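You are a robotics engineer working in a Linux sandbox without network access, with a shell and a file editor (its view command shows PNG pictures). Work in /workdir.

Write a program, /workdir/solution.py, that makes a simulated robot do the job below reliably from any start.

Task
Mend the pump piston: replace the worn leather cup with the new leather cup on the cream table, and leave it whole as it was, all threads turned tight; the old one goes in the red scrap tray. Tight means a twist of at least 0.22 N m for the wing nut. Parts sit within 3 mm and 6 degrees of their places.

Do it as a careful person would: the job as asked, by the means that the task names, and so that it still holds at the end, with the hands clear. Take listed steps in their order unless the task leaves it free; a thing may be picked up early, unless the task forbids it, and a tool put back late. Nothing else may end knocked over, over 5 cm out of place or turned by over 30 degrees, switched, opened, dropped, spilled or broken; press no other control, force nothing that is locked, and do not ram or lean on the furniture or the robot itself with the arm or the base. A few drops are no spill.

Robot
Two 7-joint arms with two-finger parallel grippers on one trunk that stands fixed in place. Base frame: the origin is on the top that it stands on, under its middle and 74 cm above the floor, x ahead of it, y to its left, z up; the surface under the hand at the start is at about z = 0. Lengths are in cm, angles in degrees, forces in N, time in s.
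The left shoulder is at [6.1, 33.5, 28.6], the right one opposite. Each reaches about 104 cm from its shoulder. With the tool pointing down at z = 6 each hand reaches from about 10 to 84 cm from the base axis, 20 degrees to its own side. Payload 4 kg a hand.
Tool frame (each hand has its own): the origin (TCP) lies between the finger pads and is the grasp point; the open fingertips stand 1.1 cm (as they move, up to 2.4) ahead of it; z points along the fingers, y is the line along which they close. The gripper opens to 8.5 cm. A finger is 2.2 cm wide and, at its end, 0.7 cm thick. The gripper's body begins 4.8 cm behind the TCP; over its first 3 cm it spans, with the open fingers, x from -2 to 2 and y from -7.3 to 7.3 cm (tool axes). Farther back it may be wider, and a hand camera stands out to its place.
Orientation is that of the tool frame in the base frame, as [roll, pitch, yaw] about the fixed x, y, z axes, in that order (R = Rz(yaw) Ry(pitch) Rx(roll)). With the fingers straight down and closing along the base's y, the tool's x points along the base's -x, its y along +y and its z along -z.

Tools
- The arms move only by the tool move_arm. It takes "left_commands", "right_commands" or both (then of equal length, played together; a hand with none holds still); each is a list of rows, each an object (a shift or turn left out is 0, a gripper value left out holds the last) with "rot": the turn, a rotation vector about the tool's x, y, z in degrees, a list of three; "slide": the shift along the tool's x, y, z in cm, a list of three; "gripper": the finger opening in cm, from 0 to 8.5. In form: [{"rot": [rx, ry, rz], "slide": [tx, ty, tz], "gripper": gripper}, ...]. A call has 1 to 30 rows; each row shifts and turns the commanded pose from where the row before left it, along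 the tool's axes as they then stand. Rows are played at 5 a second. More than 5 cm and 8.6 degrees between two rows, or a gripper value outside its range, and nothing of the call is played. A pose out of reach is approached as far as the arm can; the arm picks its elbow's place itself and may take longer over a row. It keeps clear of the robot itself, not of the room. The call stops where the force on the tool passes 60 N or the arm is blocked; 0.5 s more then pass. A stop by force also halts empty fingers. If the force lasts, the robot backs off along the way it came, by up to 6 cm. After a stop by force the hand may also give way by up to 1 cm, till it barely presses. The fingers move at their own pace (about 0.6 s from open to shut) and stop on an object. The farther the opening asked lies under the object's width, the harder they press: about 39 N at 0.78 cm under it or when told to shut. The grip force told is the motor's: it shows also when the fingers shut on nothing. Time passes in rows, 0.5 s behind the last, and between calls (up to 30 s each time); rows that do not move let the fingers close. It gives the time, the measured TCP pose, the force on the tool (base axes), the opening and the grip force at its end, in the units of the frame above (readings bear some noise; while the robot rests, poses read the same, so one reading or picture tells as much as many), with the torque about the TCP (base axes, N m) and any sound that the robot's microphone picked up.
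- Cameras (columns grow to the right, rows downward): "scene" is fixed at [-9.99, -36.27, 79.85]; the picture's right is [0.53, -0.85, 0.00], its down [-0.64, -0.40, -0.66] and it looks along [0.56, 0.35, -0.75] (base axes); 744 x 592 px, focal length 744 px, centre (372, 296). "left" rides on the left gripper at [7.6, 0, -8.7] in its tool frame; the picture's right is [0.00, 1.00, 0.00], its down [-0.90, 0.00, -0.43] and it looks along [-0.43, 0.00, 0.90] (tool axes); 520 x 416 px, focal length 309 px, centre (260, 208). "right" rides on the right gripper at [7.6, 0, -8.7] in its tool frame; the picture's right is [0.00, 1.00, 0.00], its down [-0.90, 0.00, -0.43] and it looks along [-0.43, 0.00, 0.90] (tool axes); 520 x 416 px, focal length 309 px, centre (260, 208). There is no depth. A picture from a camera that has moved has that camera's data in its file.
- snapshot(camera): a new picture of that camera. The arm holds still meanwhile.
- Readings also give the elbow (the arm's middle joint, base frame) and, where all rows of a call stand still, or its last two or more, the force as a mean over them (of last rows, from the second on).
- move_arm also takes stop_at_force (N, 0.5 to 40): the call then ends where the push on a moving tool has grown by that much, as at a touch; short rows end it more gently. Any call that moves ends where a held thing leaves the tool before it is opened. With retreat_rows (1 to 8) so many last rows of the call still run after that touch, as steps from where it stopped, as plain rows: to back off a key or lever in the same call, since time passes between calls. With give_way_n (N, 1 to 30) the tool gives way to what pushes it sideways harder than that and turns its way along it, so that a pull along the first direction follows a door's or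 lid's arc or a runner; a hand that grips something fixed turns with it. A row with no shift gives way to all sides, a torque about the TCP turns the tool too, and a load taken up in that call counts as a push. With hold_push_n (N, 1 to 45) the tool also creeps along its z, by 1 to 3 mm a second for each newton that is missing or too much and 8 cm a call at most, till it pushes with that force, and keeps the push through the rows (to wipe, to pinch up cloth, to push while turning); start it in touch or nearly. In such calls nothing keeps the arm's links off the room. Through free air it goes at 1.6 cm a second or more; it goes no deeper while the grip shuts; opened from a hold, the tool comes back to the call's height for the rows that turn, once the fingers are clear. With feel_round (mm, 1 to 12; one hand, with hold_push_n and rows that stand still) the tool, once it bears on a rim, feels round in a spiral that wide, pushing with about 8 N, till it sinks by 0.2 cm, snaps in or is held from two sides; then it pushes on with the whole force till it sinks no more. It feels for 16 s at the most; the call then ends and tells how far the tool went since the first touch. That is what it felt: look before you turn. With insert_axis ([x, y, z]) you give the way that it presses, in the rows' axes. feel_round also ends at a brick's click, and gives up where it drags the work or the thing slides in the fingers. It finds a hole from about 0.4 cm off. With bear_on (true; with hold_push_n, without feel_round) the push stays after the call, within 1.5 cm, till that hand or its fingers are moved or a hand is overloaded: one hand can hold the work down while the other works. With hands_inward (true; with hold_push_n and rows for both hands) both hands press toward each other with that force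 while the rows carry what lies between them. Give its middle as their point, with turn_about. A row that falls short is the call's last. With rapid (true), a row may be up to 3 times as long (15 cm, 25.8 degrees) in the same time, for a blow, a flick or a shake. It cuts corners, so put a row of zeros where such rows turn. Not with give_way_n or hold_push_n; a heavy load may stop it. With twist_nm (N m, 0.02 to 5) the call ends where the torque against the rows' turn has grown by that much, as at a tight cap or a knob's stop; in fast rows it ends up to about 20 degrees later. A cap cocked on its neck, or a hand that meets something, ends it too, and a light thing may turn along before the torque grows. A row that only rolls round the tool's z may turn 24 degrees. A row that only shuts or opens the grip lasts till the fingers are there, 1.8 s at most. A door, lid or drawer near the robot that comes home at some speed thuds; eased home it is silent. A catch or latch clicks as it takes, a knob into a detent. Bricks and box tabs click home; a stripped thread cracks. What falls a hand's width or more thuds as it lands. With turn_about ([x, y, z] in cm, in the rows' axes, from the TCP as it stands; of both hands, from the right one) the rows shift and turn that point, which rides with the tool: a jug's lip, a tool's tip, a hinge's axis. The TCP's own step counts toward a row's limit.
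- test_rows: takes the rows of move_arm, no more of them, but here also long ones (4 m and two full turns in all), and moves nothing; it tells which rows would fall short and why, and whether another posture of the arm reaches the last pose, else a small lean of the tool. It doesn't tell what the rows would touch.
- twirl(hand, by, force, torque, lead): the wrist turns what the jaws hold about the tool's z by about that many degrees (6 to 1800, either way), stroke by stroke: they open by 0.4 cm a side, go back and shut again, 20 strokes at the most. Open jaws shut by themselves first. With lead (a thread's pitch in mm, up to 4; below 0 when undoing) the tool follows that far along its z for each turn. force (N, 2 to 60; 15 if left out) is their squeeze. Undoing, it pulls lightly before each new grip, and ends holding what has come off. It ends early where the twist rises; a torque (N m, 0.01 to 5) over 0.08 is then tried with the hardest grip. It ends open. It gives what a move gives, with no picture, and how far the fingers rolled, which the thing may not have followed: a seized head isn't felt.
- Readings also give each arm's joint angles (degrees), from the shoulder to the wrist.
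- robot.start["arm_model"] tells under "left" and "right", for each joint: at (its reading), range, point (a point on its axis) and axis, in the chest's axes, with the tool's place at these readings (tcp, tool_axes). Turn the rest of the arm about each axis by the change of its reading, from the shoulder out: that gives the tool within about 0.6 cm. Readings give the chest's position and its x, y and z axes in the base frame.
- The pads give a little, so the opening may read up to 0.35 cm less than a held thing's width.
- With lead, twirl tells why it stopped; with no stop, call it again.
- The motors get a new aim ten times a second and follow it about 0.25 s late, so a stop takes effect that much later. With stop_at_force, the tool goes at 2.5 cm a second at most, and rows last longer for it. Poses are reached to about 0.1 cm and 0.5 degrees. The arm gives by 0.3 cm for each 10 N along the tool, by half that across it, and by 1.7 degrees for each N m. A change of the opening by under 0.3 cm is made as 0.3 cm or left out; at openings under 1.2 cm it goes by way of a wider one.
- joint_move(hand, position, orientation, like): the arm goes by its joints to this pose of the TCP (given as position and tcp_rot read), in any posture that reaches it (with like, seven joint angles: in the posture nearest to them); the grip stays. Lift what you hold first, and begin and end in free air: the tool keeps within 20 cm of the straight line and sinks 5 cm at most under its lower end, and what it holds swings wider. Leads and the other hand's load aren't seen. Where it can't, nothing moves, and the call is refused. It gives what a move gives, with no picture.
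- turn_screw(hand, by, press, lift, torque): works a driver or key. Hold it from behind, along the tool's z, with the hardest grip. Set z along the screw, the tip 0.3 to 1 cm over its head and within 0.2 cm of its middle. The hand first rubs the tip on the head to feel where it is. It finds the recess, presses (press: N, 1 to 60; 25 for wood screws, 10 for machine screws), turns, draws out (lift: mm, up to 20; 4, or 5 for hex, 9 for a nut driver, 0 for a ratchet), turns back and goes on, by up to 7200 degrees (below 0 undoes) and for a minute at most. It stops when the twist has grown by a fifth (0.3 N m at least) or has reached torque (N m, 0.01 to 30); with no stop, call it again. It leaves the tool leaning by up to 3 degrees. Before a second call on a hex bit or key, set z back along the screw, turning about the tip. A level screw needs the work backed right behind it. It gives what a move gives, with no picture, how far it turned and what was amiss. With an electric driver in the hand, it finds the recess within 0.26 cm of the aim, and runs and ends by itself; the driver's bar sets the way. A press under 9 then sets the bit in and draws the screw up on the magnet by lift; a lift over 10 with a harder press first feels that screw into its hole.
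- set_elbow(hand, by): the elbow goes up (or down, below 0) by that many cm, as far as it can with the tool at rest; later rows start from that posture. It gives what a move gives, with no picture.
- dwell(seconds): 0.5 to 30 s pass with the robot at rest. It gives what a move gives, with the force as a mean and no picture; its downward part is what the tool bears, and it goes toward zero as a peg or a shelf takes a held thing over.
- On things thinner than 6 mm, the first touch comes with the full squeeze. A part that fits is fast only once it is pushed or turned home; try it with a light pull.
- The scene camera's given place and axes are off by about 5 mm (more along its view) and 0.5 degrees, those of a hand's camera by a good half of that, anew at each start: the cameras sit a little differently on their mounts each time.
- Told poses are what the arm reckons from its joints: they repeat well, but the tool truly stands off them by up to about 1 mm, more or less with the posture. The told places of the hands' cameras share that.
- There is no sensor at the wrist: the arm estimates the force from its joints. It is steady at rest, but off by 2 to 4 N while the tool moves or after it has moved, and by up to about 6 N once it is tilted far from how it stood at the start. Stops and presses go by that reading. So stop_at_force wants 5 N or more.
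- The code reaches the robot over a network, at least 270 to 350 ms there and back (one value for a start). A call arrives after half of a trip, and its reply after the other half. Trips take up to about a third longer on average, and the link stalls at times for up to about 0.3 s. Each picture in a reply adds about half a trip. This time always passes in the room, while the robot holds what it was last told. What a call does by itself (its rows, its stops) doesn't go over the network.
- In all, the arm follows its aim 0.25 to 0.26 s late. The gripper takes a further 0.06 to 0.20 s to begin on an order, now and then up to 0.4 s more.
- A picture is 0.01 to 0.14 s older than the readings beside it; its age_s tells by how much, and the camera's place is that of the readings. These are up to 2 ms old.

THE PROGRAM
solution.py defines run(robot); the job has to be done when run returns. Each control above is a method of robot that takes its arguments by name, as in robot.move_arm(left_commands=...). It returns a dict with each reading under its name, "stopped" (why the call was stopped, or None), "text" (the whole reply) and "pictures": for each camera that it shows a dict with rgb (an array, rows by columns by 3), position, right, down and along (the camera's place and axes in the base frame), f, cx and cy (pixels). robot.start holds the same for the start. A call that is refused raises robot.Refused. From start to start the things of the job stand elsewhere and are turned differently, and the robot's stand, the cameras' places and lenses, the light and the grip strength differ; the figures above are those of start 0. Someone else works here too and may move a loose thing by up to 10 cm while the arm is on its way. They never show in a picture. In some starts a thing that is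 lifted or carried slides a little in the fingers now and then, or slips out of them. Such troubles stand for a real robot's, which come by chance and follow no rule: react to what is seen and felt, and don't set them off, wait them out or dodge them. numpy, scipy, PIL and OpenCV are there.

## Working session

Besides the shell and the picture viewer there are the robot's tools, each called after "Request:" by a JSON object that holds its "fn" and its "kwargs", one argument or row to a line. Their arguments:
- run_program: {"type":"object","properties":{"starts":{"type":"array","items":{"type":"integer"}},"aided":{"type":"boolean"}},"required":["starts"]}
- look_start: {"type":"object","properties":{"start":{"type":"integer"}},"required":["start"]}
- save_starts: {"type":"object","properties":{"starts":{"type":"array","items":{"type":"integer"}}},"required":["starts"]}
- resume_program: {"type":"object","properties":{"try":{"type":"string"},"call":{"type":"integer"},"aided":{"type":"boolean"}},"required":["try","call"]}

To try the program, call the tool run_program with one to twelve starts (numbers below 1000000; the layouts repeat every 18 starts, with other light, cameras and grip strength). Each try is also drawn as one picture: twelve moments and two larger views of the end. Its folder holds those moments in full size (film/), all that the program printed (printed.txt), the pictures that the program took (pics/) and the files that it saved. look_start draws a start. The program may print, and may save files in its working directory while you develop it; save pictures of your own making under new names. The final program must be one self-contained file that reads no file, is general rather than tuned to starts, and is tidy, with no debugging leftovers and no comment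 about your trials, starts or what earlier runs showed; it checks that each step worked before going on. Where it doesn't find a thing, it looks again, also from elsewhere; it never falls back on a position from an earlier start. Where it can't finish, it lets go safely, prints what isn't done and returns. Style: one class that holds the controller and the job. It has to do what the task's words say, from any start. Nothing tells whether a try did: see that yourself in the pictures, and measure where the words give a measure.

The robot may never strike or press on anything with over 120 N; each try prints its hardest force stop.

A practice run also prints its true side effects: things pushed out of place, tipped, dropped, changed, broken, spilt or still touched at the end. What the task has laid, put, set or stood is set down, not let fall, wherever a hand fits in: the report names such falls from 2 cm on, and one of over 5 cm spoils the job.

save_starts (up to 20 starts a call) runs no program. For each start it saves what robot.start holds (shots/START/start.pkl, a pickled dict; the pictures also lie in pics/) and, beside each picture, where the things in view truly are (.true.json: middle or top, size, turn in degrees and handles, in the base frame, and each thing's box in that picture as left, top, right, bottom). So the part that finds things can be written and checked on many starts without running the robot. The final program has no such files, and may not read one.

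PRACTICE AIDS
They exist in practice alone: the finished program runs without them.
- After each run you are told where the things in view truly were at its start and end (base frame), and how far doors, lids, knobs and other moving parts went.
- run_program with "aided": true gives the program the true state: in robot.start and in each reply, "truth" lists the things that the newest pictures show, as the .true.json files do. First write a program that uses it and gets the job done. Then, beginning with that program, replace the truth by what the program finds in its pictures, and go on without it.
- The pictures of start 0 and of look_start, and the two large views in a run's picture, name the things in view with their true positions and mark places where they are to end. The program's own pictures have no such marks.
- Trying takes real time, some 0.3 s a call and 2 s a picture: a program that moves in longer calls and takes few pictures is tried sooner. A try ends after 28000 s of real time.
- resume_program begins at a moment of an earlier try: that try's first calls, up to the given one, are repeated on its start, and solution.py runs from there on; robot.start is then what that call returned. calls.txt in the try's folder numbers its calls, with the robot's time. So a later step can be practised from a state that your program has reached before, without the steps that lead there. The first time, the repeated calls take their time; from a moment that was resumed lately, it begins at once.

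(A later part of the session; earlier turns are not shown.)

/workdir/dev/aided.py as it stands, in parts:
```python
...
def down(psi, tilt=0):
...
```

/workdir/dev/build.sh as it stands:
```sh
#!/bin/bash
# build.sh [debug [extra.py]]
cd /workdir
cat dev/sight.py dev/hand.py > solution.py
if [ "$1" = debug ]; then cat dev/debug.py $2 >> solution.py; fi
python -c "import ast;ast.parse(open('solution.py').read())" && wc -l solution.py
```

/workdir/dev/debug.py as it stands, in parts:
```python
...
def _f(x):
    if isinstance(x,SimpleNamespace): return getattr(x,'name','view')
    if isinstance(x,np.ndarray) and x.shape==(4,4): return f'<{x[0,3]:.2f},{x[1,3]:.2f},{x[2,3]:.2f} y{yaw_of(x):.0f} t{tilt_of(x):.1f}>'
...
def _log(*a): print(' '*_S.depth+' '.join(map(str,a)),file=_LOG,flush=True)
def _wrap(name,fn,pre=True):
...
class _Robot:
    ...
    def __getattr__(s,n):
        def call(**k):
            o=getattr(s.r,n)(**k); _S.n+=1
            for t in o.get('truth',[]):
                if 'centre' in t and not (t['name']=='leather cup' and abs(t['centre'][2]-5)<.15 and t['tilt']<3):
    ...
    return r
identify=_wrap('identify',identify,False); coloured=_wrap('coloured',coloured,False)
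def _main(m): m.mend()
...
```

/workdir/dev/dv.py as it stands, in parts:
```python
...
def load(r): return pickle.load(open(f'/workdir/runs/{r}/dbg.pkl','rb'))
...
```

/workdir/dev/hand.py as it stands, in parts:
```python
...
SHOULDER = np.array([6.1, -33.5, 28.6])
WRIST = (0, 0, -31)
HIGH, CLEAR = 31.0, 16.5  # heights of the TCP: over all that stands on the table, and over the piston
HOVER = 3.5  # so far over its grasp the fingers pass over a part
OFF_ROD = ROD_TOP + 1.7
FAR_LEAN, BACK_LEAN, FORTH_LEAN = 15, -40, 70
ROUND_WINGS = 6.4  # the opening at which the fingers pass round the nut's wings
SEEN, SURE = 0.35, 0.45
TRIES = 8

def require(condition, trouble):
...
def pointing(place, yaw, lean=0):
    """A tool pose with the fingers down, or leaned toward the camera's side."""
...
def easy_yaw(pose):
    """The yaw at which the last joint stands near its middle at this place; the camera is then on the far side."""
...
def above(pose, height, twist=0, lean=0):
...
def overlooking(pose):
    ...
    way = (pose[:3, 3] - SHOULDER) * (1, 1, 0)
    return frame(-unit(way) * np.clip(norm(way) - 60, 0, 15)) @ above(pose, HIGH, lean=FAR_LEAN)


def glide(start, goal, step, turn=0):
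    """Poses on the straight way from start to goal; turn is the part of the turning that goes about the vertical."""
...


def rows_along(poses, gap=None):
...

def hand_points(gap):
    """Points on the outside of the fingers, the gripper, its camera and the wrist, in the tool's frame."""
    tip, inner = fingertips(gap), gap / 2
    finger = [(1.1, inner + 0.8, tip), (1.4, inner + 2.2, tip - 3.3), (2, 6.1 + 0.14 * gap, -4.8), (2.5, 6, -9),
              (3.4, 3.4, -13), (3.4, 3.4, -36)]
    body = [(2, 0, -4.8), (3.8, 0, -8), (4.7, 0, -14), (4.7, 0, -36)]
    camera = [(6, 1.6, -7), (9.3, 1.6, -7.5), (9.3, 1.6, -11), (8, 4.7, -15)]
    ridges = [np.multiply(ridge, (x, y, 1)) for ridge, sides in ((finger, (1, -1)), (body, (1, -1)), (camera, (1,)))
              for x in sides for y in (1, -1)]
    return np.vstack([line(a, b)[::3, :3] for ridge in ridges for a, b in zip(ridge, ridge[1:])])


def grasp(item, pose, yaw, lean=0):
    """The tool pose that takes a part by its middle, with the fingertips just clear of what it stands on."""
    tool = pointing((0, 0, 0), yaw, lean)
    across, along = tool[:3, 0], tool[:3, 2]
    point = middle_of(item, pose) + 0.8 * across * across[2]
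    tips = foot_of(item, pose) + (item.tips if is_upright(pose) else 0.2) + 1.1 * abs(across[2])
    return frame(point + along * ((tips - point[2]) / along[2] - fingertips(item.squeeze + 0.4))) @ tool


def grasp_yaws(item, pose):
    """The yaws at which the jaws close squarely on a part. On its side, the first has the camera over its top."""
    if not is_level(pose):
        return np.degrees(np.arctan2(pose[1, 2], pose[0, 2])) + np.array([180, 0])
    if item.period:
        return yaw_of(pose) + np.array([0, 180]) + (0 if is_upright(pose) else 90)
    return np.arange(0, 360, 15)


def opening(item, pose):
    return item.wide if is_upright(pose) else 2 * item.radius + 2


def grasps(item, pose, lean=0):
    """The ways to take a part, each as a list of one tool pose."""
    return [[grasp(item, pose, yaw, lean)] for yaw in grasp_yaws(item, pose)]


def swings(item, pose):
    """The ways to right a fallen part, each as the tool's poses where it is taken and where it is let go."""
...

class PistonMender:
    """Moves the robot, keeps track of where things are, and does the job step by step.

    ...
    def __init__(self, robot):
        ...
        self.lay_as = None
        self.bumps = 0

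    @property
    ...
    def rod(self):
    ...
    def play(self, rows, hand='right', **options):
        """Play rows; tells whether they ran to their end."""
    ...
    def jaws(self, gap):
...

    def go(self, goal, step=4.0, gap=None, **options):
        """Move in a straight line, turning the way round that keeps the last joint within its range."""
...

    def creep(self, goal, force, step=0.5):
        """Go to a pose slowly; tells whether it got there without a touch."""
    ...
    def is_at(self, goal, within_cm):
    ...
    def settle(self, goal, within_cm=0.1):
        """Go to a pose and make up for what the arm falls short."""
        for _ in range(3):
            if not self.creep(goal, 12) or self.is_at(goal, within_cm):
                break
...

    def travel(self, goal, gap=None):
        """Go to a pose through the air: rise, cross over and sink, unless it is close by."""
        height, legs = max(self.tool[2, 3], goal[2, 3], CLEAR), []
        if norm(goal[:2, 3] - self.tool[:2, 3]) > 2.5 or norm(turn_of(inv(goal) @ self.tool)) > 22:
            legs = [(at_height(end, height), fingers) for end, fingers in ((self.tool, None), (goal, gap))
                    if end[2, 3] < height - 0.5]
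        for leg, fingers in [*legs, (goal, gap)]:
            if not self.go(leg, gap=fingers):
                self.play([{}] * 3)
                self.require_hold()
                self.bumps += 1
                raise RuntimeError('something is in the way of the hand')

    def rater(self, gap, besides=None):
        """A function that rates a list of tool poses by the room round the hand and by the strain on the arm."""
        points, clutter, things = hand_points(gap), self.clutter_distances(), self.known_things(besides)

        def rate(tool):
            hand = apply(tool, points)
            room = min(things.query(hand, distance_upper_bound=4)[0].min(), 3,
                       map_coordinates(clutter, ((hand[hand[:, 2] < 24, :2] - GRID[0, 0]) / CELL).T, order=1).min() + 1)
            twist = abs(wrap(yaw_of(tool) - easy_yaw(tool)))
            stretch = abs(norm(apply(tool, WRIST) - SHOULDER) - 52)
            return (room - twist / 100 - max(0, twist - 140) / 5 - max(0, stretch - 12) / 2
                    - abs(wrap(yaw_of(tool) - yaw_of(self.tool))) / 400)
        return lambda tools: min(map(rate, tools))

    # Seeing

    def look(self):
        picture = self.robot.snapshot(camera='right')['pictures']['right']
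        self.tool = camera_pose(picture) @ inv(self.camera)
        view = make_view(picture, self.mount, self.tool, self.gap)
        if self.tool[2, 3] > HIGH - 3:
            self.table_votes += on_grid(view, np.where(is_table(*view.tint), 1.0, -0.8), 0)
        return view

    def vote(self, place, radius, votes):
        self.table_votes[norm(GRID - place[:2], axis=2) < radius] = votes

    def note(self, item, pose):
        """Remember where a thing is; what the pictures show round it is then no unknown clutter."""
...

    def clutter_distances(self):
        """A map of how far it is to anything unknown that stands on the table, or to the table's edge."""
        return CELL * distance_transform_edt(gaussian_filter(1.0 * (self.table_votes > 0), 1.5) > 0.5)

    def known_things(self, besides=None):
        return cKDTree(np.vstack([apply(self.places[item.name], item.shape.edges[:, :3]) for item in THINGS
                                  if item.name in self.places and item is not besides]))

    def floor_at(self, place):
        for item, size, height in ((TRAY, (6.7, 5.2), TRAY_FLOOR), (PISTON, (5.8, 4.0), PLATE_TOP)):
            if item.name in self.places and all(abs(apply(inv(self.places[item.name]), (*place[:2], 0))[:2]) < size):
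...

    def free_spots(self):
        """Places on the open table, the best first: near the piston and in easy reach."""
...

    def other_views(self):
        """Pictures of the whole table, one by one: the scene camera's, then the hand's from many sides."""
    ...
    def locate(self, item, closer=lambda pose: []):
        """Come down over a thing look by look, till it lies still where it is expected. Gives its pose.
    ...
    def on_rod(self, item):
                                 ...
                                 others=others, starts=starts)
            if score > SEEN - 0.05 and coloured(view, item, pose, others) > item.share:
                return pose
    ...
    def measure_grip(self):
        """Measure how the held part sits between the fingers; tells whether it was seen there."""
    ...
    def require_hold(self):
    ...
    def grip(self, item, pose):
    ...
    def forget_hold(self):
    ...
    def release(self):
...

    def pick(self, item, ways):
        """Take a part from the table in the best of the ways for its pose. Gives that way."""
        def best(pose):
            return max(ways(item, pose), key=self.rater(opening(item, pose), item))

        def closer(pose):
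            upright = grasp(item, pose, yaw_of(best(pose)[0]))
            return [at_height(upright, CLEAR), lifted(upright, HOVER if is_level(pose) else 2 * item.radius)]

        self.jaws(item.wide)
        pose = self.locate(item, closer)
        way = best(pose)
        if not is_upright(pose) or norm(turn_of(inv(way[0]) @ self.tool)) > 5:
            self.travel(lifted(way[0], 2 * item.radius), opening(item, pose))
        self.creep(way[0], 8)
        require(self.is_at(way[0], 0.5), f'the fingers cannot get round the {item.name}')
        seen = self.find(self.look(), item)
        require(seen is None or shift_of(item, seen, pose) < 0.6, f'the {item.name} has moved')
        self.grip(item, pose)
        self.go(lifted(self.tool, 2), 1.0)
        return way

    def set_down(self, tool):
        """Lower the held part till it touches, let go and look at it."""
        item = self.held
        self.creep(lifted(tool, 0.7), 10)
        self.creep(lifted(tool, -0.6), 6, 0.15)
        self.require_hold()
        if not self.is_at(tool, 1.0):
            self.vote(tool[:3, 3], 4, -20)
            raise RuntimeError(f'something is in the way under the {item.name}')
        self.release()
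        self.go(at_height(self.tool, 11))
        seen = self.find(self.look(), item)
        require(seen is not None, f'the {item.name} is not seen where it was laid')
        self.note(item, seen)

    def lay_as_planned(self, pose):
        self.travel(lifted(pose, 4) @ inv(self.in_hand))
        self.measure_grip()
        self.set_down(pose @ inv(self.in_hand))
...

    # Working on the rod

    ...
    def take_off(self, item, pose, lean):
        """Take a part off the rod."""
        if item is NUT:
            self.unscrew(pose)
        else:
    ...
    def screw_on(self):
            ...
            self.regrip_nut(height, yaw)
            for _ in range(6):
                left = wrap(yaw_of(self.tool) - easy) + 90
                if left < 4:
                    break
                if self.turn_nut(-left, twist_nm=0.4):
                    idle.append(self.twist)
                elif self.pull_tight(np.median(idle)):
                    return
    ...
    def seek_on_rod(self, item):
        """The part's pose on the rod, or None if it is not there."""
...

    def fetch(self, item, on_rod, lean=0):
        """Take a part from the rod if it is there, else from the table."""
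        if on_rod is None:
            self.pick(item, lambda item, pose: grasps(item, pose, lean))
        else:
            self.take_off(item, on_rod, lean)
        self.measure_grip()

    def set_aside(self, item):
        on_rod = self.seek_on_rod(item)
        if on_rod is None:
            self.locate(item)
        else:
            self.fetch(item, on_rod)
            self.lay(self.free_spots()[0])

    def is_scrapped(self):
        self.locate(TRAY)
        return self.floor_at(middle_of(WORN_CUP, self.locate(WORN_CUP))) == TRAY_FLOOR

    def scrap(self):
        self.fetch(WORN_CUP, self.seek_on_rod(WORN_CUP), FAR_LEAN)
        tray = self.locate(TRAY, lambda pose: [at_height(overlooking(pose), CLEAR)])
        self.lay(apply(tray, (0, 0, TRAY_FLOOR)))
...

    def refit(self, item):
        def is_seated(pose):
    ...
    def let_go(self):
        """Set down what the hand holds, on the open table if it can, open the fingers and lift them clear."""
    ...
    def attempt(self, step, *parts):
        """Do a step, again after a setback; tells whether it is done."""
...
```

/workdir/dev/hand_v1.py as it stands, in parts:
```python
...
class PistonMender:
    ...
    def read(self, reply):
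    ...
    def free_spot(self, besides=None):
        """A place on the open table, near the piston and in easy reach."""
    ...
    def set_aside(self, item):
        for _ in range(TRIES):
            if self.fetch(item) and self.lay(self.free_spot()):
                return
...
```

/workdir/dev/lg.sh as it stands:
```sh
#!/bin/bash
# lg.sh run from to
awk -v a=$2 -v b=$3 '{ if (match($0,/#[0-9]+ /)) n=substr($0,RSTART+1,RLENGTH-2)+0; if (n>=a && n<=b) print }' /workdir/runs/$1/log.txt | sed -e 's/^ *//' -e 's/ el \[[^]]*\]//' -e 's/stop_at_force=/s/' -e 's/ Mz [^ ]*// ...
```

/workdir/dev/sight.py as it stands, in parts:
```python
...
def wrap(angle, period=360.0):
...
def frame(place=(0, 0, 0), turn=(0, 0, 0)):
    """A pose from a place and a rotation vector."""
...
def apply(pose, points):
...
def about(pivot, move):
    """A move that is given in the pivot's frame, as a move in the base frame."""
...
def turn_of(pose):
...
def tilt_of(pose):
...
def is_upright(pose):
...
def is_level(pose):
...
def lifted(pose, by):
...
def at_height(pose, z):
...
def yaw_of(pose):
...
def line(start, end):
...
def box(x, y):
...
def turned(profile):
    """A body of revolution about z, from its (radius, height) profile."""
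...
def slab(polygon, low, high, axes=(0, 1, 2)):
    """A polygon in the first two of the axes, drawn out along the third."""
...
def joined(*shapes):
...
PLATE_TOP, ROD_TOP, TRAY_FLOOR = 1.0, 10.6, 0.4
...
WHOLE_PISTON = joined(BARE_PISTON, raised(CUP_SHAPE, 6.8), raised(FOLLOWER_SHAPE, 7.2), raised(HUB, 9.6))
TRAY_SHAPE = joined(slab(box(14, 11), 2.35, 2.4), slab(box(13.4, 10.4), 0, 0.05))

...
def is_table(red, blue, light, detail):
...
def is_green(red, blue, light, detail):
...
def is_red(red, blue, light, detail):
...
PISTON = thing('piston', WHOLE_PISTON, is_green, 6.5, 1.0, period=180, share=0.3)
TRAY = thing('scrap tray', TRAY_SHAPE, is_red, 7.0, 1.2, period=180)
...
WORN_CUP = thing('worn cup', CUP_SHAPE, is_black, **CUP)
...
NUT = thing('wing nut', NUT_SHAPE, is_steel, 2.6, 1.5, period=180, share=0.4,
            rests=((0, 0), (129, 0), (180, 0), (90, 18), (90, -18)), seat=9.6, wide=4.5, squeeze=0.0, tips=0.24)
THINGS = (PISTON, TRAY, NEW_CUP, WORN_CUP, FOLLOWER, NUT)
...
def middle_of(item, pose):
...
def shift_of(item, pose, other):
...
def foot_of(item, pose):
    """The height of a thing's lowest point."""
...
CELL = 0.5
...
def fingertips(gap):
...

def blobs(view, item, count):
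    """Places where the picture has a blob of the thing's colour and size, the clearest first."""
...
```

View /tmp/a.png

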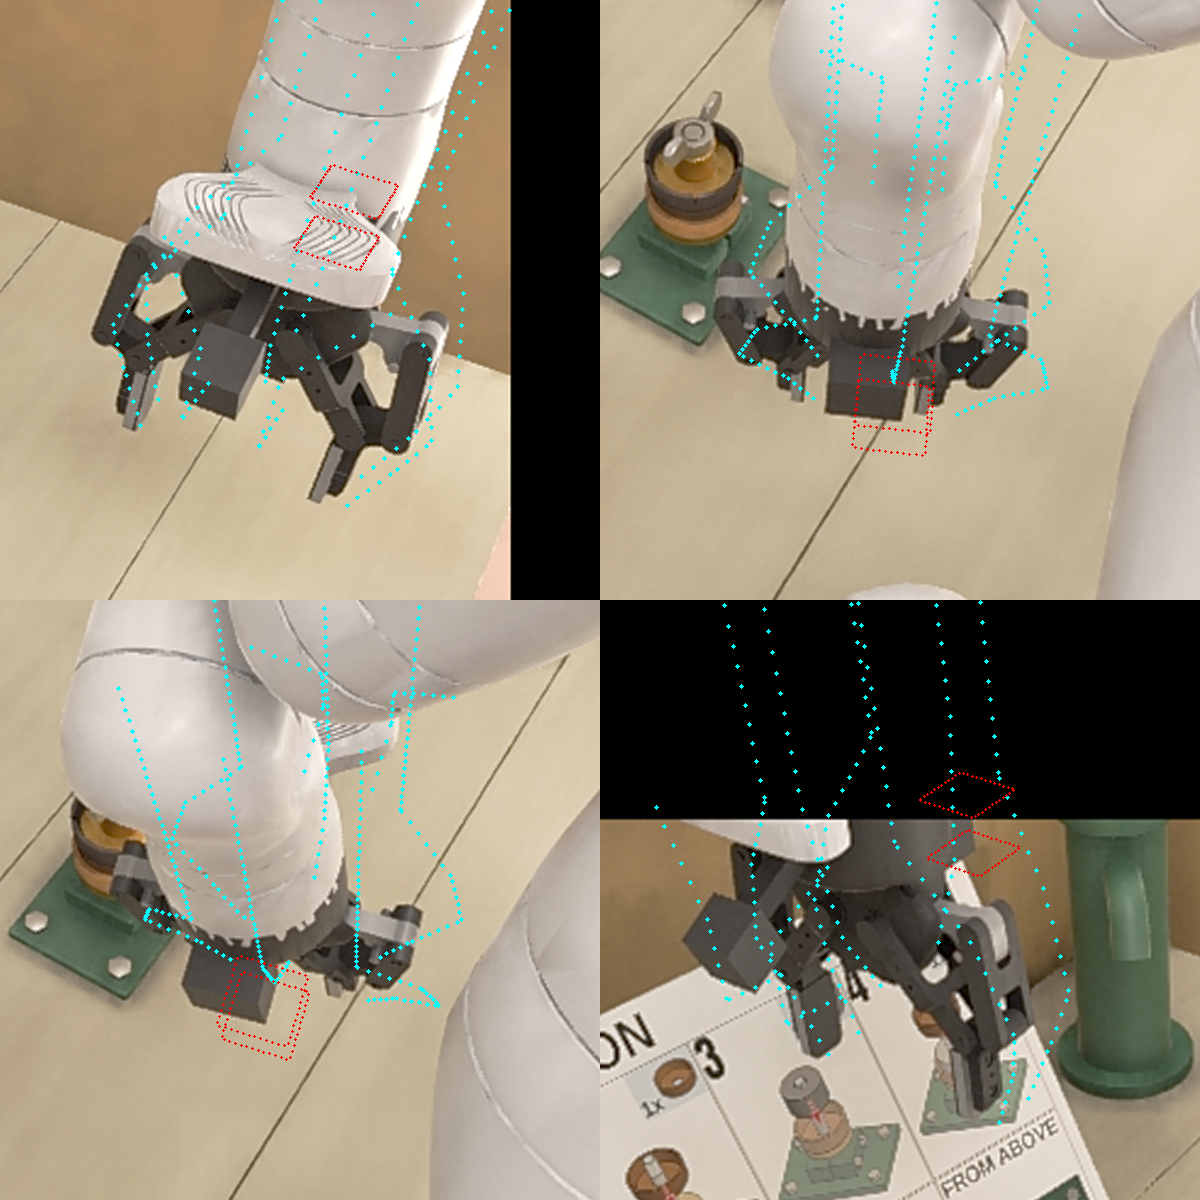

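```bash
cd /workdir && cp dev/hand.py dev/hand_v2.py && cp dev/sight.py dev/sight_v2.py && python - <<'E'
def sub(s,a,b,new):
    i=s.index(a); j=s.index(b,i) if b else len(s)
    return s[:i]+new+s[j:]
def rep(s,a,b):
    assert s.count(a)==1,(a,s.count(a)); return s.replace(a,b)
s=open('dev/sight.py').read()
s=rep(s,"TRAY_SHAPE = joined(","""PISTON_BULK = joined(slab(box(11.65, 8.05), 0, PLATE_TOP),
                     turned([(0, 1), *((2.8, z) for z in np.linspace(1, 8.4, 9)), (1.2, 9), (1.2, 11), (0, 11)]))
TRAY_SHAPE = joined(""")
s=sub(s,"def blobs(","def blobs(",'''def stands_free(view, item, pose):
    """Whether what lies round a thing in the picture is mostly the table, the piston's plate or the tray."""
    hull = cv2.convexHull(project(view, apply(pose, item.shape.edges[:, :3])).clip(-999, 9999).astype(np.int32))
    away = cv2.distanceTransform(cv2.fillConvexPoly(np.ones_like(view.clear), hull, 0), cv2.DIST_L2, 3)
    away *= norm(pose[:3, 3] - view.pose[:3, 3]) / view.f
    tint = view.tint[:, (away > 0.6) & (away < 1.6) & (view.clear > 0)]
    return (is_table(*tint) | is_green(*tint) | is_red(*tint)).sum() > 0.45 * tint.shape[1]


''')
open('dev/sight.py','w').write(s)

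s=open('dev/hand.py').read()
s=rep(s,"FAR_LEAN, BACK_LEAN, FORTH_LEAN = 15, -40, 70\n","")
s=rep(s,"SEEN, SURE = 0.35, 0.45\n","FAINT, SEEN, SURE = 0.25, 0.3, 0.45  # how well an outline matches a picture\n")
s=rep(s,"above(pose, HIGH, lean=FAR_LEAN)","above(pose, HIGH, lean=15)")
s=sub(s,"def glide(","def glide(",'''def backed(tool, by):
    return tool @ frame((0, 0, -by))


def stopovers(tool, height):
    """The poses by which the hand gets to a height for crossing the table, where it must not lean far."""
    risen = [at_height(tool, height)] if tool[2, 3] < height - 0.5 else []
    return risen + ([pointing((*tool[:2, 3], height), yaw_of(tool))] if tilt_of(tool) < 150 else [])


''')
s=sub(s,"def hand_points(","class PistonMender",'''def hand_points(gap):
    """Points on the outside of the fingers, the gripper, its camera, its plug and the wrist, in the tool's frame."""
    tip, inner = fingertips(gap), gap / 2
    finger = np.array([(1.1, inner + 0.8, tip), (1.4, inner + 2.2, tip - 3.3), (2, 6.1 + 0.14 * gap, -4.8),
                       (2.5, 6, -9), (3.4, 3.4, -13), (3.4, 3.4, -36)])
    body = np.array([(2, 0, -4.8), (3.8, 0, -8), (4.7, 0, -14), (4.7, 0, -36)])
    camera = np.array([(6, 1.6, -7), (9.3, 1.6, -7.5), (9.3, 1.6, -11), (8, 4.7, -15)])
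    plug = np.array([(-4, 1.6, -7.8), (-6.7, 1.6, -7.8), (-6.7, 1.6, -11)])
    ridges = [ridge * (1, side, 1) for side in (1, -1)
              for ridge in (finger, finger * (-1, 1, 1), body * (side, 1, 1), camera, plug)]
    return np.vstack([line(a, b)[::3, :3] for ridge in ridges for a, b in zip(ridge, ridge[1:])])


def breadth(item, pose, tool):
    """How wide the jaws must be to span a part."""
    return 2 * abs(apply(inv(tool) @ pose, item.shape.edges[:, :3])[:, 1]).max()


def grasp(item, pose, yaw, lean=0):
    """The tool pose that gets the finger pads as far round a part's axis as what it stands on allows."""
    if is_upright(pose):
        tool = pointing(apply(pose, (0, 0, item.tips + 0.8)), yaw, lean)
        height, width = 0.8, item.squeeze + 0.4
    else:
        tool = pointing(middle_of(item, pose), yaw, lean)
        height, width = tool[2, 3] - foot_of(item, pose) - 0.05, breadth(item, pose, tool)
    slope = abs(tool[2, 0])
    inset = min(1.1, height / (2 * slope + 1e-6))
    return tool @ frame((np.sign(lean) * (1.1 - inset), 0, (inset * slope - height) / tool[2, 2] - fingertips(width)))


def square_yaw(item, pose):
    """The yaw at which the jaws close squarely on a part; with one on its side, the camera is then over its top."""
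    if is_level(pose):
        return yaw_of(pose) + (0 if is_upright(pose) else 90)
    return np.degrees(np.arctan2(pose[1, 2], pose[0, 2])) + 180


def grasp_way(item, pose, turn, lean, worth, swing=0):
    """A way to take a part: the tool's pose and opening, and by how much the hand swings before it lays it down."""
    tool = grasp(item, pose, square_yaw(item, pose) + turn, lean)
    return SimpleNamespace(tool=tool, gap=min(8.5, max(item.wide, breadth(item, pose, tool) + 1.8)),
                           worth=worth, swing=swing)


def grasps(item, pose, lean=0):
    """The ways to take a part. A square one with the given lean is worth most; the others are for tight places."""
    def skew(turn):
        return abs(wrap(turn, 180 if is_upright(pose) else 90)) if item.period or not is_level(pose) else 0

    return [grasp_way(item, pose, turn, slant, -min(skew(turn), 30) / 12 - abs(slant - lean) / 10)
            for turn in range(0, 360, 15) for slant in {lean, -20, 0, 20, 40}]


def rightings(item, pose):
    """The ways to take a fallen part with the hand leaned back, so that a swing forward sets it on its foot."""
    if is_upright(pose):
        return []
    forth = 68 if is_level(pose) else 57
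    back = np.clip(tilt_of(pose) - forth - 22, 0, 42)
    turns = range(0, 360, item.period or 15) if is_level(pose) else [0]
    return [grasp_way(item, pose, turn, -back, 3.5, back + forth) for turn in turns]


''')
s=rep(s,"        self.bumps = 0\n","        self.tried = []\n        self.bumps = 0\n")
s=sub(s,"    def go(self","    def creep(",'''    def course(self, goal, step):
        """The straight way to a pose, turning the way round that keeps the last joint within its range."""
        joint = self.readings['right_joint angles'][6]
        yaw = easy_yaw(self.tool) + joint + wrap(yaw_of(self.tool) - easy_yaw(self.tool) - joint)
        return glide(self.tool, goal, step, easy_yaw(goal) + wrap(yaw_of(goal) - easy_yaw(goal)) - yaw)

    def go(self, goal, step=4.0, gap=None, **options):
        return self.play(rows_along(self.course(goal, step), gap), **options)

''')
s=sub(s,"    def travel(self","    # Seeing",'''    def travel(self, goal, gap=None):
        """Go to a pose through the air: rise, cross over and sink, unless it is straight ahead or behind."""
        height, offset, legs = max(self.tool[2, 3], goal[2, 3], CLEAR), inv(goal) @ self.tool, [(goal, gap)]
        if norm(offset[:2, 3]) > 2.5 or norm(turn_of(offset)) > 22:
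            legs[:0] = [*product(stopovers(self.tool, height), [None]), *product(stopovers(goal, height)[::-1], [gap])]
        for leg, fingers in legs:
            if not self.go(leg, gap=fingers):
                self.play([{}] * 3)
                self.require_hold()
                self.bumps += 1
                raise RuntimeError('something is in the way of the hand')

    def can_reach(self, goal):
        course = self.course(pointing((*goal[:2, 3], CLEAR), yaw_of(goal)), 8.0)
        rows = rows_along([*course[:-1:3], course[-1], at_height(goal, CLEAR), goal])
        return 'fall short' not in self.robot.test_rows(right_commands=rows)['text']

    def rater(self, besides=None):
        """A function that rates a way by its worth, the room round the hand, the strain on the arm and past tries."""
        clutter, things = self.clutter_distances(), self.known_things(besides)

        def rate(way):
            hand = apply(way.tool, hand_points(way.gap))
            room = min(things.query(hand, distance_upper_bound=4)[0].min(), 3)
            free = map_coordinates(clutter, ((hand[hand[:, 2] < 24, :2] - GRID[0, 0]) / CELL).T, order=1).min()
            twist = abs(wrap(yaw_of(way.tool) - easy_yaw(way.tool)))
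            stretch = abs(norm(apply(way.tool, WRIST) - SHOULDER) - 49)
            tries = sum(norm(offset[:3, 3]) < 3 and norm(turn_of(offset)) < 25
                        for offset in (inv(tool) @ way.tool for tool in self.tried))
            return (way.worth + min(room, free + 1) - 6 * max(0, 1 - room) - 1.5 * tries
                    - twist / 100 - max(0, twist - 140) / 5 - max(0, stretch - 19) / 2
                    - abs(wrap(yaw_of(way.tool) - yaw_of(self.tool))) / 400)
        return rate

    def choose(self, ways, besides=None):
        """The best of the ways that the arm can reach."""
        ways = sorted(ways, key=self.rater(besides), reverse=True)
        return next((way for way in ways[:40] if self.can_reach(way.tool)), ways[0])

''')
s=sub(s,"    def clutter_distances(","    def floor_at(",'''    def clutter_distances(self):
        """A map of how far it is to anything unknown on the table, or to the table's edge; below 0 within them."""
        free = gaussian_filter(1.0 * (self.table_votes > 0), 1.5) > 0.5
        return CELL * (distance_transform_edt(free) - distance_transform_edt(~free))

    def known_things(self, besides=None):
        return cKDTree(np.vstack([apply(self.places[item.name], (PISTON_BULK if item is PISTON else item.shape).edges[:, :3])
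                                  for item in THINGS if item.name in self.places and item is not besides]))

''')
s=sub(s,"    def free_spots(","    def other_views(",'''    def free_spot(self):
        """A place on the open table, near the piston, in easy reach and well away from the robot's trunk."""
        spots = np.dstack([GRID, np.zeros(GRID.shape[:2])])[::4, ::4].reshape(-1, 3)
        free = self.clutter_distances()[::4, ::4].ravel()
        worth = (np.minimum(free, self.known_things().query(spots)[0]).clip(max=9) + free.clip(max=16) / 4
                 + norm(spots, axis=1).clip(max=28) / 4 - abs(norm(spots - self.rod[:3, 3], axis=1) - 15) / 5
                 - abs(norm(spots[:, :2] - SHOULDER[:2], axis=1) - 44) / 12)
        return spots[np.argmax(worth)]

    def find(self, view, item):
        """Look for a thing on the table in one picture, first where it was last seen. Gives its pose, or None."""
        others = [(PISTON_BULK, self.places[PISTON.name])] if item is not PISTON else []
        if self.held:
            others.append((self.held.shape, self.tool @ self.in_hand))
        last = [middle_of(item, self.places[item.name])[:2]] if item.name in self.places else []
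        found, best = None, FAINT
        for place in [*last, *blobs(view, item, 5)]:
            if (self.table_votes[norm(GRID - place, axis=2) < item.radius + 5] < 0).mean() > 0.65:
                continue
            floor = 0.0 if item is PISTON or item is TRAY else self.floor_at(place)
            pose, score = identify(view, item, (*place, floor), others)
            if score > best and coloured(view, item, pose, others) > item.share and stands_free(view, item, pose):
                found, best = pose, score
            if best > SURE:
                break
        return found

''')
s=s.replace("SEEN - 0.05","SEEN")
s=sub(s,"    def pick(self","    # Working on the rod",'''    def pick(self, item, ways):
        """Take a part from the table in the best of the ways for its pose."""
        def approach(way, pose):
            return [backed(way.tool, (way.tool[2, 3] - CLEAR) / way.tool[2, 2]),
                    backed(way.tool, HOVER if is_upright(pose) else 5)]

        self.jaws(item.wide)
        pose = self.locate(item, lambda pose: approach(self.choose(ways(pose), item), pose))
        way = self.choose(ways(pose), item)
        self.tried.append(way.tool)
        if way.gap > self.gap + 0.3 or norm(turn_of(inv(way.tool) @ self.tool)) > 5:
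            self.travel(approach(way, pose)[-1], way.gap)
        self.creep(way.tool, 8)
        require(self.is_at(way.tool, 0.5 if is_upright(pose) else 1.2), f'the fingers cannot get round the {item.name}')
        seen = self.find(self.look(), item)
        require(seen is None or shift_of(item, seen, pose) < 0.8, f'the {item.name} has moved')
        self.grip(item, pose)
        self.lay_as = about(way.tool, frame(turn=(0, way.swing, 0))) @ pose
        self.go(lifted(backed(self.tool, 1.5), 1), 1.0)
        self.require_hold()

    def set_down(self, pose):
        """Lower the held part till it or the hand touches, let go and look at it."""
        item, tool = self.held, pose @ inv(self.in_hand)
        tool = lifted(tool, max(0, -apply(tool, hand_points(self.gap))[:, 2].min()))
        self.creep(lifted(tool, 0.7), 10)
        self.creep(lifted(tool, -0.6), 6, 0.15)
        self.require_hold()
        if not self.is_at(tool, 1.0):
            self.vote(tool[:3, 3], 4, -20)
            raise RuntimeError(f'something is in the way under the {item.name}')
        self.release()
        self.go(at_height(self.tool, 11))
        seen = self.find(self.look(), item)
        self.note(item, self.locate(item) if seen is None else seen)

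    def lay(self, place):
        """Set the held part down at a place. One that will lie on its side is turned so that it can be righted."""
        item, rate, ways = self.held, self.rater(), []
        for yaw in range(0, 360, 15):
            pose = resting(item, self.lay_as, yaw, place)
            worth = max(map(rate, rightings(item, pose))) if tilt_of(pose) > 80 and item is not WORN_CUP else 0
            ways.append(SimpleNamespace(tool=pose @ inv(self.in_hand), gap=self.gap + 1.6, worth=worth, pose=pose))
        way = self.choose(ways)
        self.travel(lifted(way.tool, 4))
        self.measure_grip()
        self.set_down(way.pose)
        if not is_upright(self.places[item.name]):
            self.tried.append(way.tool)

    def is_held_squarely(self):
        pose = self.tool @ self.in_hand
        skew = wrap(yaw_of(pose) - yaw_of(self.tool), 180) if self.held.period else 0
        return self.in_hand[2, 2] < -0.96 and abs(skew) < 12

''')
s=sub(s,"    def fetch(self","    def is_scrapped(",'''    def fetch(self, item, on_rod, lean=0):
        """Take a part from the rod if it is there, else from the table."""
        if on_rod is not None:
            self.take_off(item, on_rod, lean)
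        elif item is WORN_CUP:
            self.pick(item, lambda pose: grasps(item, pose, lean))
        else:
            self.pick(item, lambda pose: grasps(item, pose) + rightings(item, pose))

    def set_aside(self, item):
        on_rod = self.seek_on_rod(item)
        if on_rod is None:
            self.locate(item)
        else:
            self.fetch(item, on_rod)
            self.measure_grip()
            self.lay(self.free_spot())

''')
s=rep(s,"        self.fetch(WORN_CUP, self.seek_on_rod(WORN_CUP), FAR_LEAN)\n",'''        """Lay the worn cup in the tray. The hand leans to reach a tray that stands far off."""
        lean = np.clip(1.3 * (norm(self.places[TRAY.name][:2, 3] - SHOULDER[:2]) - 64), 0, 30)
        self.fetch(WORN_CUP, self.seek_on_rod(WORN_CUP), lean)
        self.measure_grip()
''')
s=sub(s,"        for _ in range(3):\n            if not is_upright(self.lay_as)","        if item is NUT:\n            self.screw_on",'''        for _ in range(6):
            if not self.is_held_squarely():
                self.lay(self.free_spot())
                self.fetch(item, None)
        require(self.is_held_squarely(), f'the {item.name} cannot be stood up')
        self.measure_grip()
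''')
s=s.replace("self.free_spots()[0]","self.free_spot()")
open('dev/hand.py','w').write(s)
d=open('dev/debug.py').read()
d=d.replace("o=getattr(s.r,n)(**k); _S.n+=1","o=getattr(s.r,n)(**k); _S.n+=1\n            if n=='test_rows' and 'short' in o['text']: _log(f'#{_S.n} test',o['text'][22:130])")
d=d.replace("if isinstance(x,SimpleNamespace): return getattr(x,'name','view')","if isinstance(x,SimpleNamespace): return getattr(x,'name','view') if not hasattr(x,'tool') else f'way{_f(x.tool)} g{x.gap:.1f} w{x.worth:.1f} s{getattr(x,\"swing\",0):.0f}'")
d=d.replace("identify=_wrap(","PistonMender.choose=_wrap('choose',PistonMender.choose,False) if 0 else (lambda f: lambda s,*a: (lambda r: (_log('= choose',_f(r)),r)[1])(f(s,*a)))(PistonMender.choose)\nidentify=_wrap(")
open('dev/debug.py','w').write(d)
E
dev/build.sh debug; python -m pyflakes solution.py 2>/dev/null | head; grep -n "SEEN" dev/hand.py
```

```text
1196 solution.py
11:FAINT, SEEN, SURE = 0.25, 0.3, 0.45  # how well an outline matches a picture
360:            if score > SEEN and coloured(view, item, pose, others) > item.share:
374:        if score > SEEN:
376:        return score > SEEN
600:        require(score > SEEN, 'the piston cannot be measured')
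```

```bash
cd /workdir && cat > dev/resume.py <<'E'

def _resumed(robot,name,n):
    d=_pickle.load(open(f'/workdir/runs/{name}/dbg.pkl','rb')); s=[s for s in d['shots'] if s['n']<=n+2][-1]
    robot.start={**robot.start,'pictures':{'right':s['pic']}}
    m=PistonMender(robot); m.camera,m.mount,m.places,m.table_votes=s['camera'],s['mount'],dict(s['places']),d['votes']
    return m
def run(robot):
    m=_S.me=_resumed(_Robot(robot),*_FROM)
    try: _main(m)
    except Exception: _log(_tb.format_exc()); print(_tb.format_exc()[-100:])
    finally: _pickle.dump(dict(shots=_S.shots,votes=m.table_votes,places=m.places),open('dbg.pkl','wb'))
E
dev/lg.sh 016_start11 208 214 | grep -v identify; sed -n 208,214p runs/016_start11/calls.txt | cut -c1-100
cat dev/resume.py > /tmp/x2.py; cat >> /tmp/x2.py <<'E'
_FROM=('016_start11',212)
def _main(m):
    print(m.attempt(m.refit,NUT))
E
dev/build.sh debug /tmp/x2.py
```

```text
#208 r5 434.9 [30.8,-18.63,10.89] y-149 l1 F [-0.1,-2.5,1.8] g 2.41 22.8 j7 -65.5 hold_push_n=6 feel_round=5 ['the right tool went since the first touch: [-0.05,0.0,-1.81
#209 r1 436.3 [30.8,-18.62,10.88] y-149 l1 F [0.2,-1.8,1.0] g 4.03 0.1 j7 -65.5 
> on_rod follower
#210 r3 437.8 [30.71,-18.7,17.48] y-149 l0 F [-0.3,-0.7,-0.1] g 5.05 0.2 j7 -57.4 
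T leather cup [30.7,-18.7,7.6] y -175.0 t 0
T brass follower [30.8,-18.7,8.4] y -59.0 t 0
= fit (<30.71,-18.65,7.14 y-0 t0.0>,0.58) in tool 
= on_rod -> <30.71,-18.65,7.14 y-0 t0.0>
> refit wing nut
> pick wing nut fn
#212 r1 439.6 [30.71,-18.66,17.49] y-149 l0 F [-0.1,-0.6,0.1] g 4.52 0.0 j7 -57.2 
> locate wing nut fn
#213 r9 442.2 [37.7,-7.81,17.49] y146 l0 F [0.0,-1.1,2.1] g 4.52 0.0 j7 -109.6 
#214 r2 443.4 [37.65,-7.9,16.49] y146 l0 F [0.2,-0.6,2.2] g 4.52 0.1 j7 -110.2 
208 434.9 s move_arm
209 436.3 s move_arm
210 437.8 s move_arm
211 438.1 s snapshot
212 439.6 s move_arm
213 442.2 s move_arm
214 443.4 s move_arm
1210 solution.py
```

Request:
{"fn": "resume_program", "kwargs": {
  "try": "016_start11",
  "call": 212,
  "aided": true
}}

```text
start 11: the program ran to its end; ended at 706 s after 105 calls; force stops 0; side effects: none; picture: runs/018_start11/film.png
truly, at the start (base frame, cm): leather cup middle [30.8, -18.7, 5.0], turned -45.0 degrees; piston spacer middle [30.8, -18.7, 5.7], turned -45.0 degrees; leather cup middle [40.1, -12.5, 0.8], turned 165.0 degrees; brass follower middle [30.8, -18.7, 8.4], turned -45.0 degrees; wing nut middle [30.8, -18.7, 10.6], turned -45.0 degrees; worn leather cup middle [30.8, -18.7, 7.6], turned -45.0 degrees; pump scrap top [53.4, -34.3, 0.4], turned -45.0 degrees; leaflet middle [51.9, 11.0, 13.3], turned -55.0 degrees; red scrap tray middle [53.4, -34.3, 1.2], turned -45.0 degrees
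truly, at the end (base frame, cm): leather cup middle [30.7, -18.7, 5.0], turned -44.0 degrees; piston spacer middle [30.7, -18.7, 5.7], turned -44.0 degrees; leather cup middle [30.7, -18.7, 7.6], turned -175.0 degrees; brass follower middle [30.8, -18.7, 8.4], turned -59.0 degrees; wing nut middle [30.8, -18.7, 10.6], turned 165.0 degrees; worn leather cup middle [53.2, -34.0, 1.2], turned -59.0 degrees; pump scrap top [53.4, -34.3, 0.4], turned -45.0 degrees; red scrap tray middle [53.4, -34.3, 1.2], turned -45.0 degrees; leaflet middle [51.9, 11.0, 13.3], turned -55.0 degrees
True
```

```bash
cd /workdir && dev/lg.sh 018_start11 1 48 150 | grep -v identify; python dev/rep.py 018
```

```text
#1 r1 440.7 [30.7,-18.67,17.51] y-149 l0 F [-0.1,-0.6,0.1] g 4.52 0.1 j7 -57.2 
> locate wing nut fn
= choose way<37.01,-7.43,2.35 y-33 t138.0> g6.9 w3.5 s99
#3 r15 444.9 [26.39,-0.32,17.53] y-34 l0 F [-0.7,0.0,1.1] g 4.55 0.1 j7 24.8 
#4 r7 447.1 [26.45,-0.43,17.52] y-33 l42 F [-0.5,-2.2,-0.1] g 4.55 0.0 j7 12.3 
#5 r2 448.3 [26.35,-0.44,16.43] y-33 l42 F [-0.6,-1.5,-1.2] g 4.55 0.1 j7 12.0 
T leather cup [30.7,-18.7,7.6] y -175.0 t 0
T brass follower [30.8,-18.7,8.4] y -59.0 t 0
T wing nut [37.8,-8.0,0.9] y -124.0 t 129
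T worn leather cup [53.2,-34.0,1.2] y -59.0 t 0
= choose way<37.00,-7.43,2.33 y-34 t138.0> g6.9 w3.5 s99
#8 r5 455.6 [34.3,-5.57,6.0] y-34 l42 F [-2.4,-1.6,0.3] g 4.52 0.0 j7 7.3 
T red scrap tray [53.4,-34.3,1.2] y -45.0 t 0
= locate -> <38.45,-8.38,1.48 y56 t129.0>
= choose way<36.97,-7.38,2.33 y-34 t138.0> g6.9 w3.5 s99
#11 r2 463.3 [34.21,-5.52,6.03] y-34 l42 F [-2.2,-1.2,-0.7] g 6.96 0.0 j7 7.5 
#12 r11 466.3 [36.99,-7.39,2.26] y-34 l42 F [-1.4,-1.0,0.0] g 6.93 0.1 j7 6.1 s8 
> grip wing nut <38.45,-8.38,1.48 y56 t129.0>
#14 r1 476.1 [37.0,-7.38,2.29] y-34 l42 F [-1.3,-1.1,0.2] g 5.21 23.4 j7 6.1 
#15 r4 477.8 [36.15,-6.8,4.39] y-34 l42 F [-0.7,-1.2,-1.2] g 5.21 22.8 j7 7.4 
> lay [36.0,-5.0,0.0]
= choose way<37.52,-6.02,2.13 y-34 t123.0> g6.8 w0.0 s0
#17 r5 479.9 [36.18,-6.8,16.55] y-34 l42 F [-1.4,-1.4,-0.3] g 5.21 22.8 j7 20.9 
#18 r7 482.1 [36.17,-6.73,16.41] y-34 l0 F [0.1,-0.5,-0.9] g 5.21 22.8 j7 52.0 
#19 r2 483.3 [37.48,-6.08,16.53] y-34 l0 F [0.1,-1.4,0.4] g 5.21 22.7 j7 53.7 
#20 r8 485.7 [37.55,-5.98,16.51] y-34 l57 F [-0.2,-0.9,0.8] g 5.21 23.2 j7 82.9 
#21 r4 487.4 [37.54,-6.08,6.13] y-34 l57 F [-1.2,-0.1,0.8] g 5.21 23.1 j7 88.7 
T wing nut [36.2,-5.2,5.4] y -124.0 t 27
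= fit (<36.49,-5.38,4.34 y-124 t26.1>,0.65) in tool <-0.82,0.06,1.96 y91 t97.1>
> set_down <36.62,-5.42,0.52 y-124 t30.0>
#23 r8 491.2 [37.55,-6.04,3.05] y-34 l53 F [-0.8,0.1,2.1] g 5.21 22.7 j7 88.3 s10 
#24 r10 493.8 [37.54,-6.01,2.34] y-34 l53 F [-0.5,0.9,2.5] g 5.21 23.4 j7 89.2 s6 ['stopped in row 9 touch
#25 r1 495.2 [37.54,-6.0,2.34] y-34 l53 F [-0.5,0.9,2.1] g 6.8 0.0 j7 89.2 
#26 r4 496.9 [37.52,-6.04,11.03] y-34 l53 F [-0.8,-0.2,0.7] g 6.8 0.1 j7 84.4 
T wing nut [37.0,-5.7,1.1] y -122.0 t 0
> pick wing nut fn
#28 r1 500.4 [37.53,-6.05,10.99] y-34 l53 F [-0.8,-0.1,0.7] g 4.52 0.0 j7 84.4 
> locate wing nut fn
= choose way<36.96,-5.60,2.64 y-122 t180.0> g4.5 w-0.0 s0
#30 r3 502.3 [37.45,-5.98,16.51] y-34 l53 F [-0.9,1.0,1.0] g 4.52 0.1 j7 82.1 
#31 r8 504.7 [37.6,-6.08,16.56] y-34 l0 F [-0.2,-0.9,0.5] g 4.52 0.0 j7 53.9 
#32 r12 507.9 [36.94,-5.54,16.38] y-122 l0 F [0.0,-0.7,0.8] g 4.52 0.1 j7 -21.0 
= choose way<36.93,-5.60,2.64 y-122 t180.0> g4.5 w-0.0 s0
#35 r4 511.8 [37.07,-5.74,6.15] y-122 l0 F [-0.1,0.1,1.1] g 4.52 0.1 j7 -29.6 
= locate -> <36.91,-5.61,0.00 y57 t0.0>
= choose way<36.91,-5.61,2.64 y-123 t180.0> g4.5 w-0.0 s0
#38 r9 516.9 [37.04,-5.66,2.64] y-123 l0 F [-1.0,-0.1,0.9] g 4.52 0.0 j7 -33.8 s8 
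> grip wing nut <36.91,-5.61,0.00 y57 t0.0>
#40 r1 520.3 [37.05,-5.67,2.65] y-123 l0 F [-0.8,-0.4,1.1] g 2.08 22.6 j7 -33.8 
#41 r4 521.9 [37.03,-5.62,5.13] y-123 l0 F [-0.5,-0.5,0.4] g 2.08 22.9 j7 -31.1 
T wing nut [37.0,-5.7,3.5] y -122.0 t 0
= fit (<36.93,-5.62,2.42 y58 t0.8>,0.55) in tool <-0.02,0.05,2.70 y179 t179.3>
> screw_on
> aim_at_rod 90
#43 r4 525.0 [37.06,-5.52,16.55] y-123 l0 F [-1.1,-0.4,0.4] g 2.08 22.9 j7 -21.2 
#44 r9 527.6 [30.57,-18.71,16.52] y-59 l1 F [-0.1,-0.8,-0.4] g 2.08 22.2 j7 33.5 
#45 r2 528.8 [30.73,-18.7,15.0] y-59 l1 F [0.6,-0.1,0.4] g 2.08 23.3 j7 32.9 
T wing nut [30.7,-18.7,13.4] y -53.0 t 1
= fit (<30.68,-18.69,12.27 y128 t0.7>,0.49) in tool <-0.05,0.05,2.74 y173 t179.4>
#47 r4 531.6 [30.8,-18.61,13.79] y-59 l1 F [0.6,-0.4,0.3] g 2.08 22.9 j7 31.0 s12 
#48 r2 532.9 [30.67,-18.62,13.79] y-59 l1 F [0.5,-0.4,0.1] g 2.08 22.8 j7 30.9 s12 
= aim_at_rod -> <30.71,-18.65,11.10 y128 t0.0>
== 018_start11
  rod 30.71,-18.65,9.54 <0.00,0.00,0.00 y-0 t0.0>/0.50
  grip 0.65/0.06 0.55/0.05 0.49/0.05
  pulls 0.0  tight |idle-0.06 0.3 0.38 0.4 -0.01  feel 0
```

```bash
cd /workdir && python - <<'E'
def sub(s,a,b,new):
    i=s.index(a); j=s.index(b,i) if b else len(s)
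    return s[:i]+new+s[j:]
s=open('dev/hand.py').read()
s=sub(s,"    def refit(self","        if item is NUT:\n            self.screw_on",'''    def fetch_squarely(self, item, on_rod):
        """Get a part upright into the hand. One that has fallen over or lies in a tight place is laid anew first."""
        for _ in range(TRIES):
            self.fetch(item, on_rod)
            if self.is_held_squarely():
                self.measure_grip()
                return
            self.lay(self.free_spot())
            on_rod = None
        raise RuntimeError(f'the {item.name} cannot be stood up')

    def refit(self, item):
        def is_seated(pose):
            return pose is not None and pose[2, 3] < item.seat + 0.3

        on_rod = self.seek_on_rod(item)
        if is_seated(on_rod) and item is not NUT:
            return
        self.fetch_squarely(item, on_rod)
''')
s=sub(s,"    def is_held_squarely(","    # Working on the rod",'''    def is_held_squarely(self):
        skew = wrap(yaw_of(self.in_hand), 180) if self.held.period else 0
        return self.in_hand[2, 2] < -0.96 and abs(skew) < 12

''')
open('dev/hand.py','w').write(s)
E
cat > dev/toss.py <<'E'

def _toss(m,item,dist,ang,back,forth,z,twist=70):
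    """drop a part at a place (dist, angle from the piston's long axis), turned over by back+forth"""
    def ways(pose): return [grasp_way(item,pose,t,-back,0) for t in ((90,270) if item is NUT and back else (0,180) if item is NUT else range(0,360,30))]
    if m.held and back: m.lay(m.free_spot())
    if not m.held: m.pick(item,ways)
    P=apply(m.places['piston'],(dist*np.cos(np.radians(ang)),dist*np.sin(np.radians(ang)),z))
    c=[SimpleNamespace(tool=frame(P-apply(pointing((0,0,0),y,forth),middle_of(item,m.in_hand)))@pointing((0,0,0),y,forth),gap=8,worth=0) for y in range(0,360,15)]
    m.travel(m.choose(c).tool); m.jaws(8.5); m.forget_hold(); m.go(at_height(m.tool,17))
def _case(m,item,*a):
    _log('@@ case',item.name,a)
    try: _toss(m,item,*a)
    except RuntimeError as e: _log('@@ toss failed',e); m.let_go()
    n=_S.n; _log('@@ tossed',n); m.bumps=0
    ok=m.attempt(lambda: m.fetch_squarely(item,m.seek_on_rod(item))); _log('@@ result',ok,_S.n-n,'calls')
E
cat > dev/cases.py <<'E'
"""compact report of toss cases"""
import sys,re,glob
for r in glob.glob(f'/workdir/runs/{sys.argv[1]}_start*'):
    on=False; n=0; last=None; name=''
    for l in open(r+'/log.txt'):
        t=l.strip(); m=re.match(r'#(\d+)',t)
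        if m: n=int(m[1])
        if t.startswith('@@ case'): name=t.split()[2]; on=False; last=None
        if t.startswith('@@ tossed'): on=True; continue
        if t.startswith('@@'): print(t); continue
        if t.startswith(('Traceback','  File')) or 'Error' in t: print(t)
        if not on: continue
        if t.startswith('= choose'): ch=t[9:]
        if t.startswith('T ') and {'new':'T leather','wing':'T wing','follower':'T brass','worn':'T worn'}[name] in t:
            T=re.sub(r'T [a-z ]*','',t,1)
        if t.startswith('> grip'): print(f'  #{n} T',T,'| est',t[t.index('<'):],'|',ch)
        if t.startswith(('!!','> search')): print(f'  #{n}',t[:70])
        if 'passed' in t or 'blocked' in t or '60 N' in t: print('  ',t[:60],t[t.rindex('['):][:90])
E
for r in 2 5 8; do grep -n -B3 "> refit new cup" runs/016_start$r/log.txt | grep -o "#[0-9]* " | tail -1; awk '/#[0-9]+ /{match($0,/#[0-9]+/); n=substr($0,RSTART,RLENGTH)} /> refit new cup/{print n; exit}' runs/016_start$r/log.txt; done
cat dev/resume.py dev/toss.py > /tmp/x2.py; cat >> /tmp/x2.py <<'E'
_FROM=('016_start2',156)
def _main(m):
    _case(m,NUT,7,-90,0,0,12)
    _case(m,NUT,4.5,180,0,0,13)
    _case(m,NUT,5,90,0,20,13)
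    _case(m,NUT,9,0,0,0,13)
    _case(m,NUT,4,-45,0,0,13)
    _case(m,NUT,14,-90,0,55,6)
E
dev/build.sh debug /tmp/x2.py
```

```text
#156
#171
#171
1234 solution.py
```

Request:
{"fn": "resume_program", "kwargs": {
  "try": "016_start2",
  "call": 156,
  "aided": true
}}

```text
start 2: the program ran to its end; ended at 1054 s after 359 calls; force stops 0; side effects: yd pump nut is still touched; picture: runs/019_start2/film.png
truly, at the start (base frame, cm): leather cup middle [40.0, -6.5, 5.0], turned 0.0 degrees; piston spacer middle [40.0, -6.5, 5.7], turned 0.0 degrees; leather cup middle [47.1, 1.5, 0.8], turned 131.0 degrees; brass follower middle [40.0, -6.5, 8.4], turned 0.0 degrees; wing nut middle [40.0, -6.5, 10.6], turned 0.0 degrees; worn leather cup middle [40.0, -6.5, 7.6], turned 0.0 degrees; pump scrap top [67.0, -1.5, 0.4], turned 0.0 degrees; leaflet middle [51.5, 21.4, 13.3], turned -10.0 degrees
truly, at the end (base frame, cm): leather cup middle [40.0, -6.5, 5.0], turned 0.0 degrees; piston spacer middle [40.0, -6.5, 5.7], turned 0.0 degrees; leather cup middle [47.1, 1.5, 0.8], turned 131.0 degrees; brass follower middle [28.0, 5.0, 1.2], turned -16.0 degrees; wing nut middle [54.1, -15.0, 3.6], turned -164.0 degrees; worn leather cup middle [66.7, -1.2, 1.2], turned 30.0 degrees; pump scrap top [67.0, -1.5, 0.4], turned 0.0 degrees; red scrap tray middle [67.0, -1.5, 1.2], turned 0.0 degrees; leaflet middle [51.5, 21.4, 13.3], turned -10.0 degrees
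```

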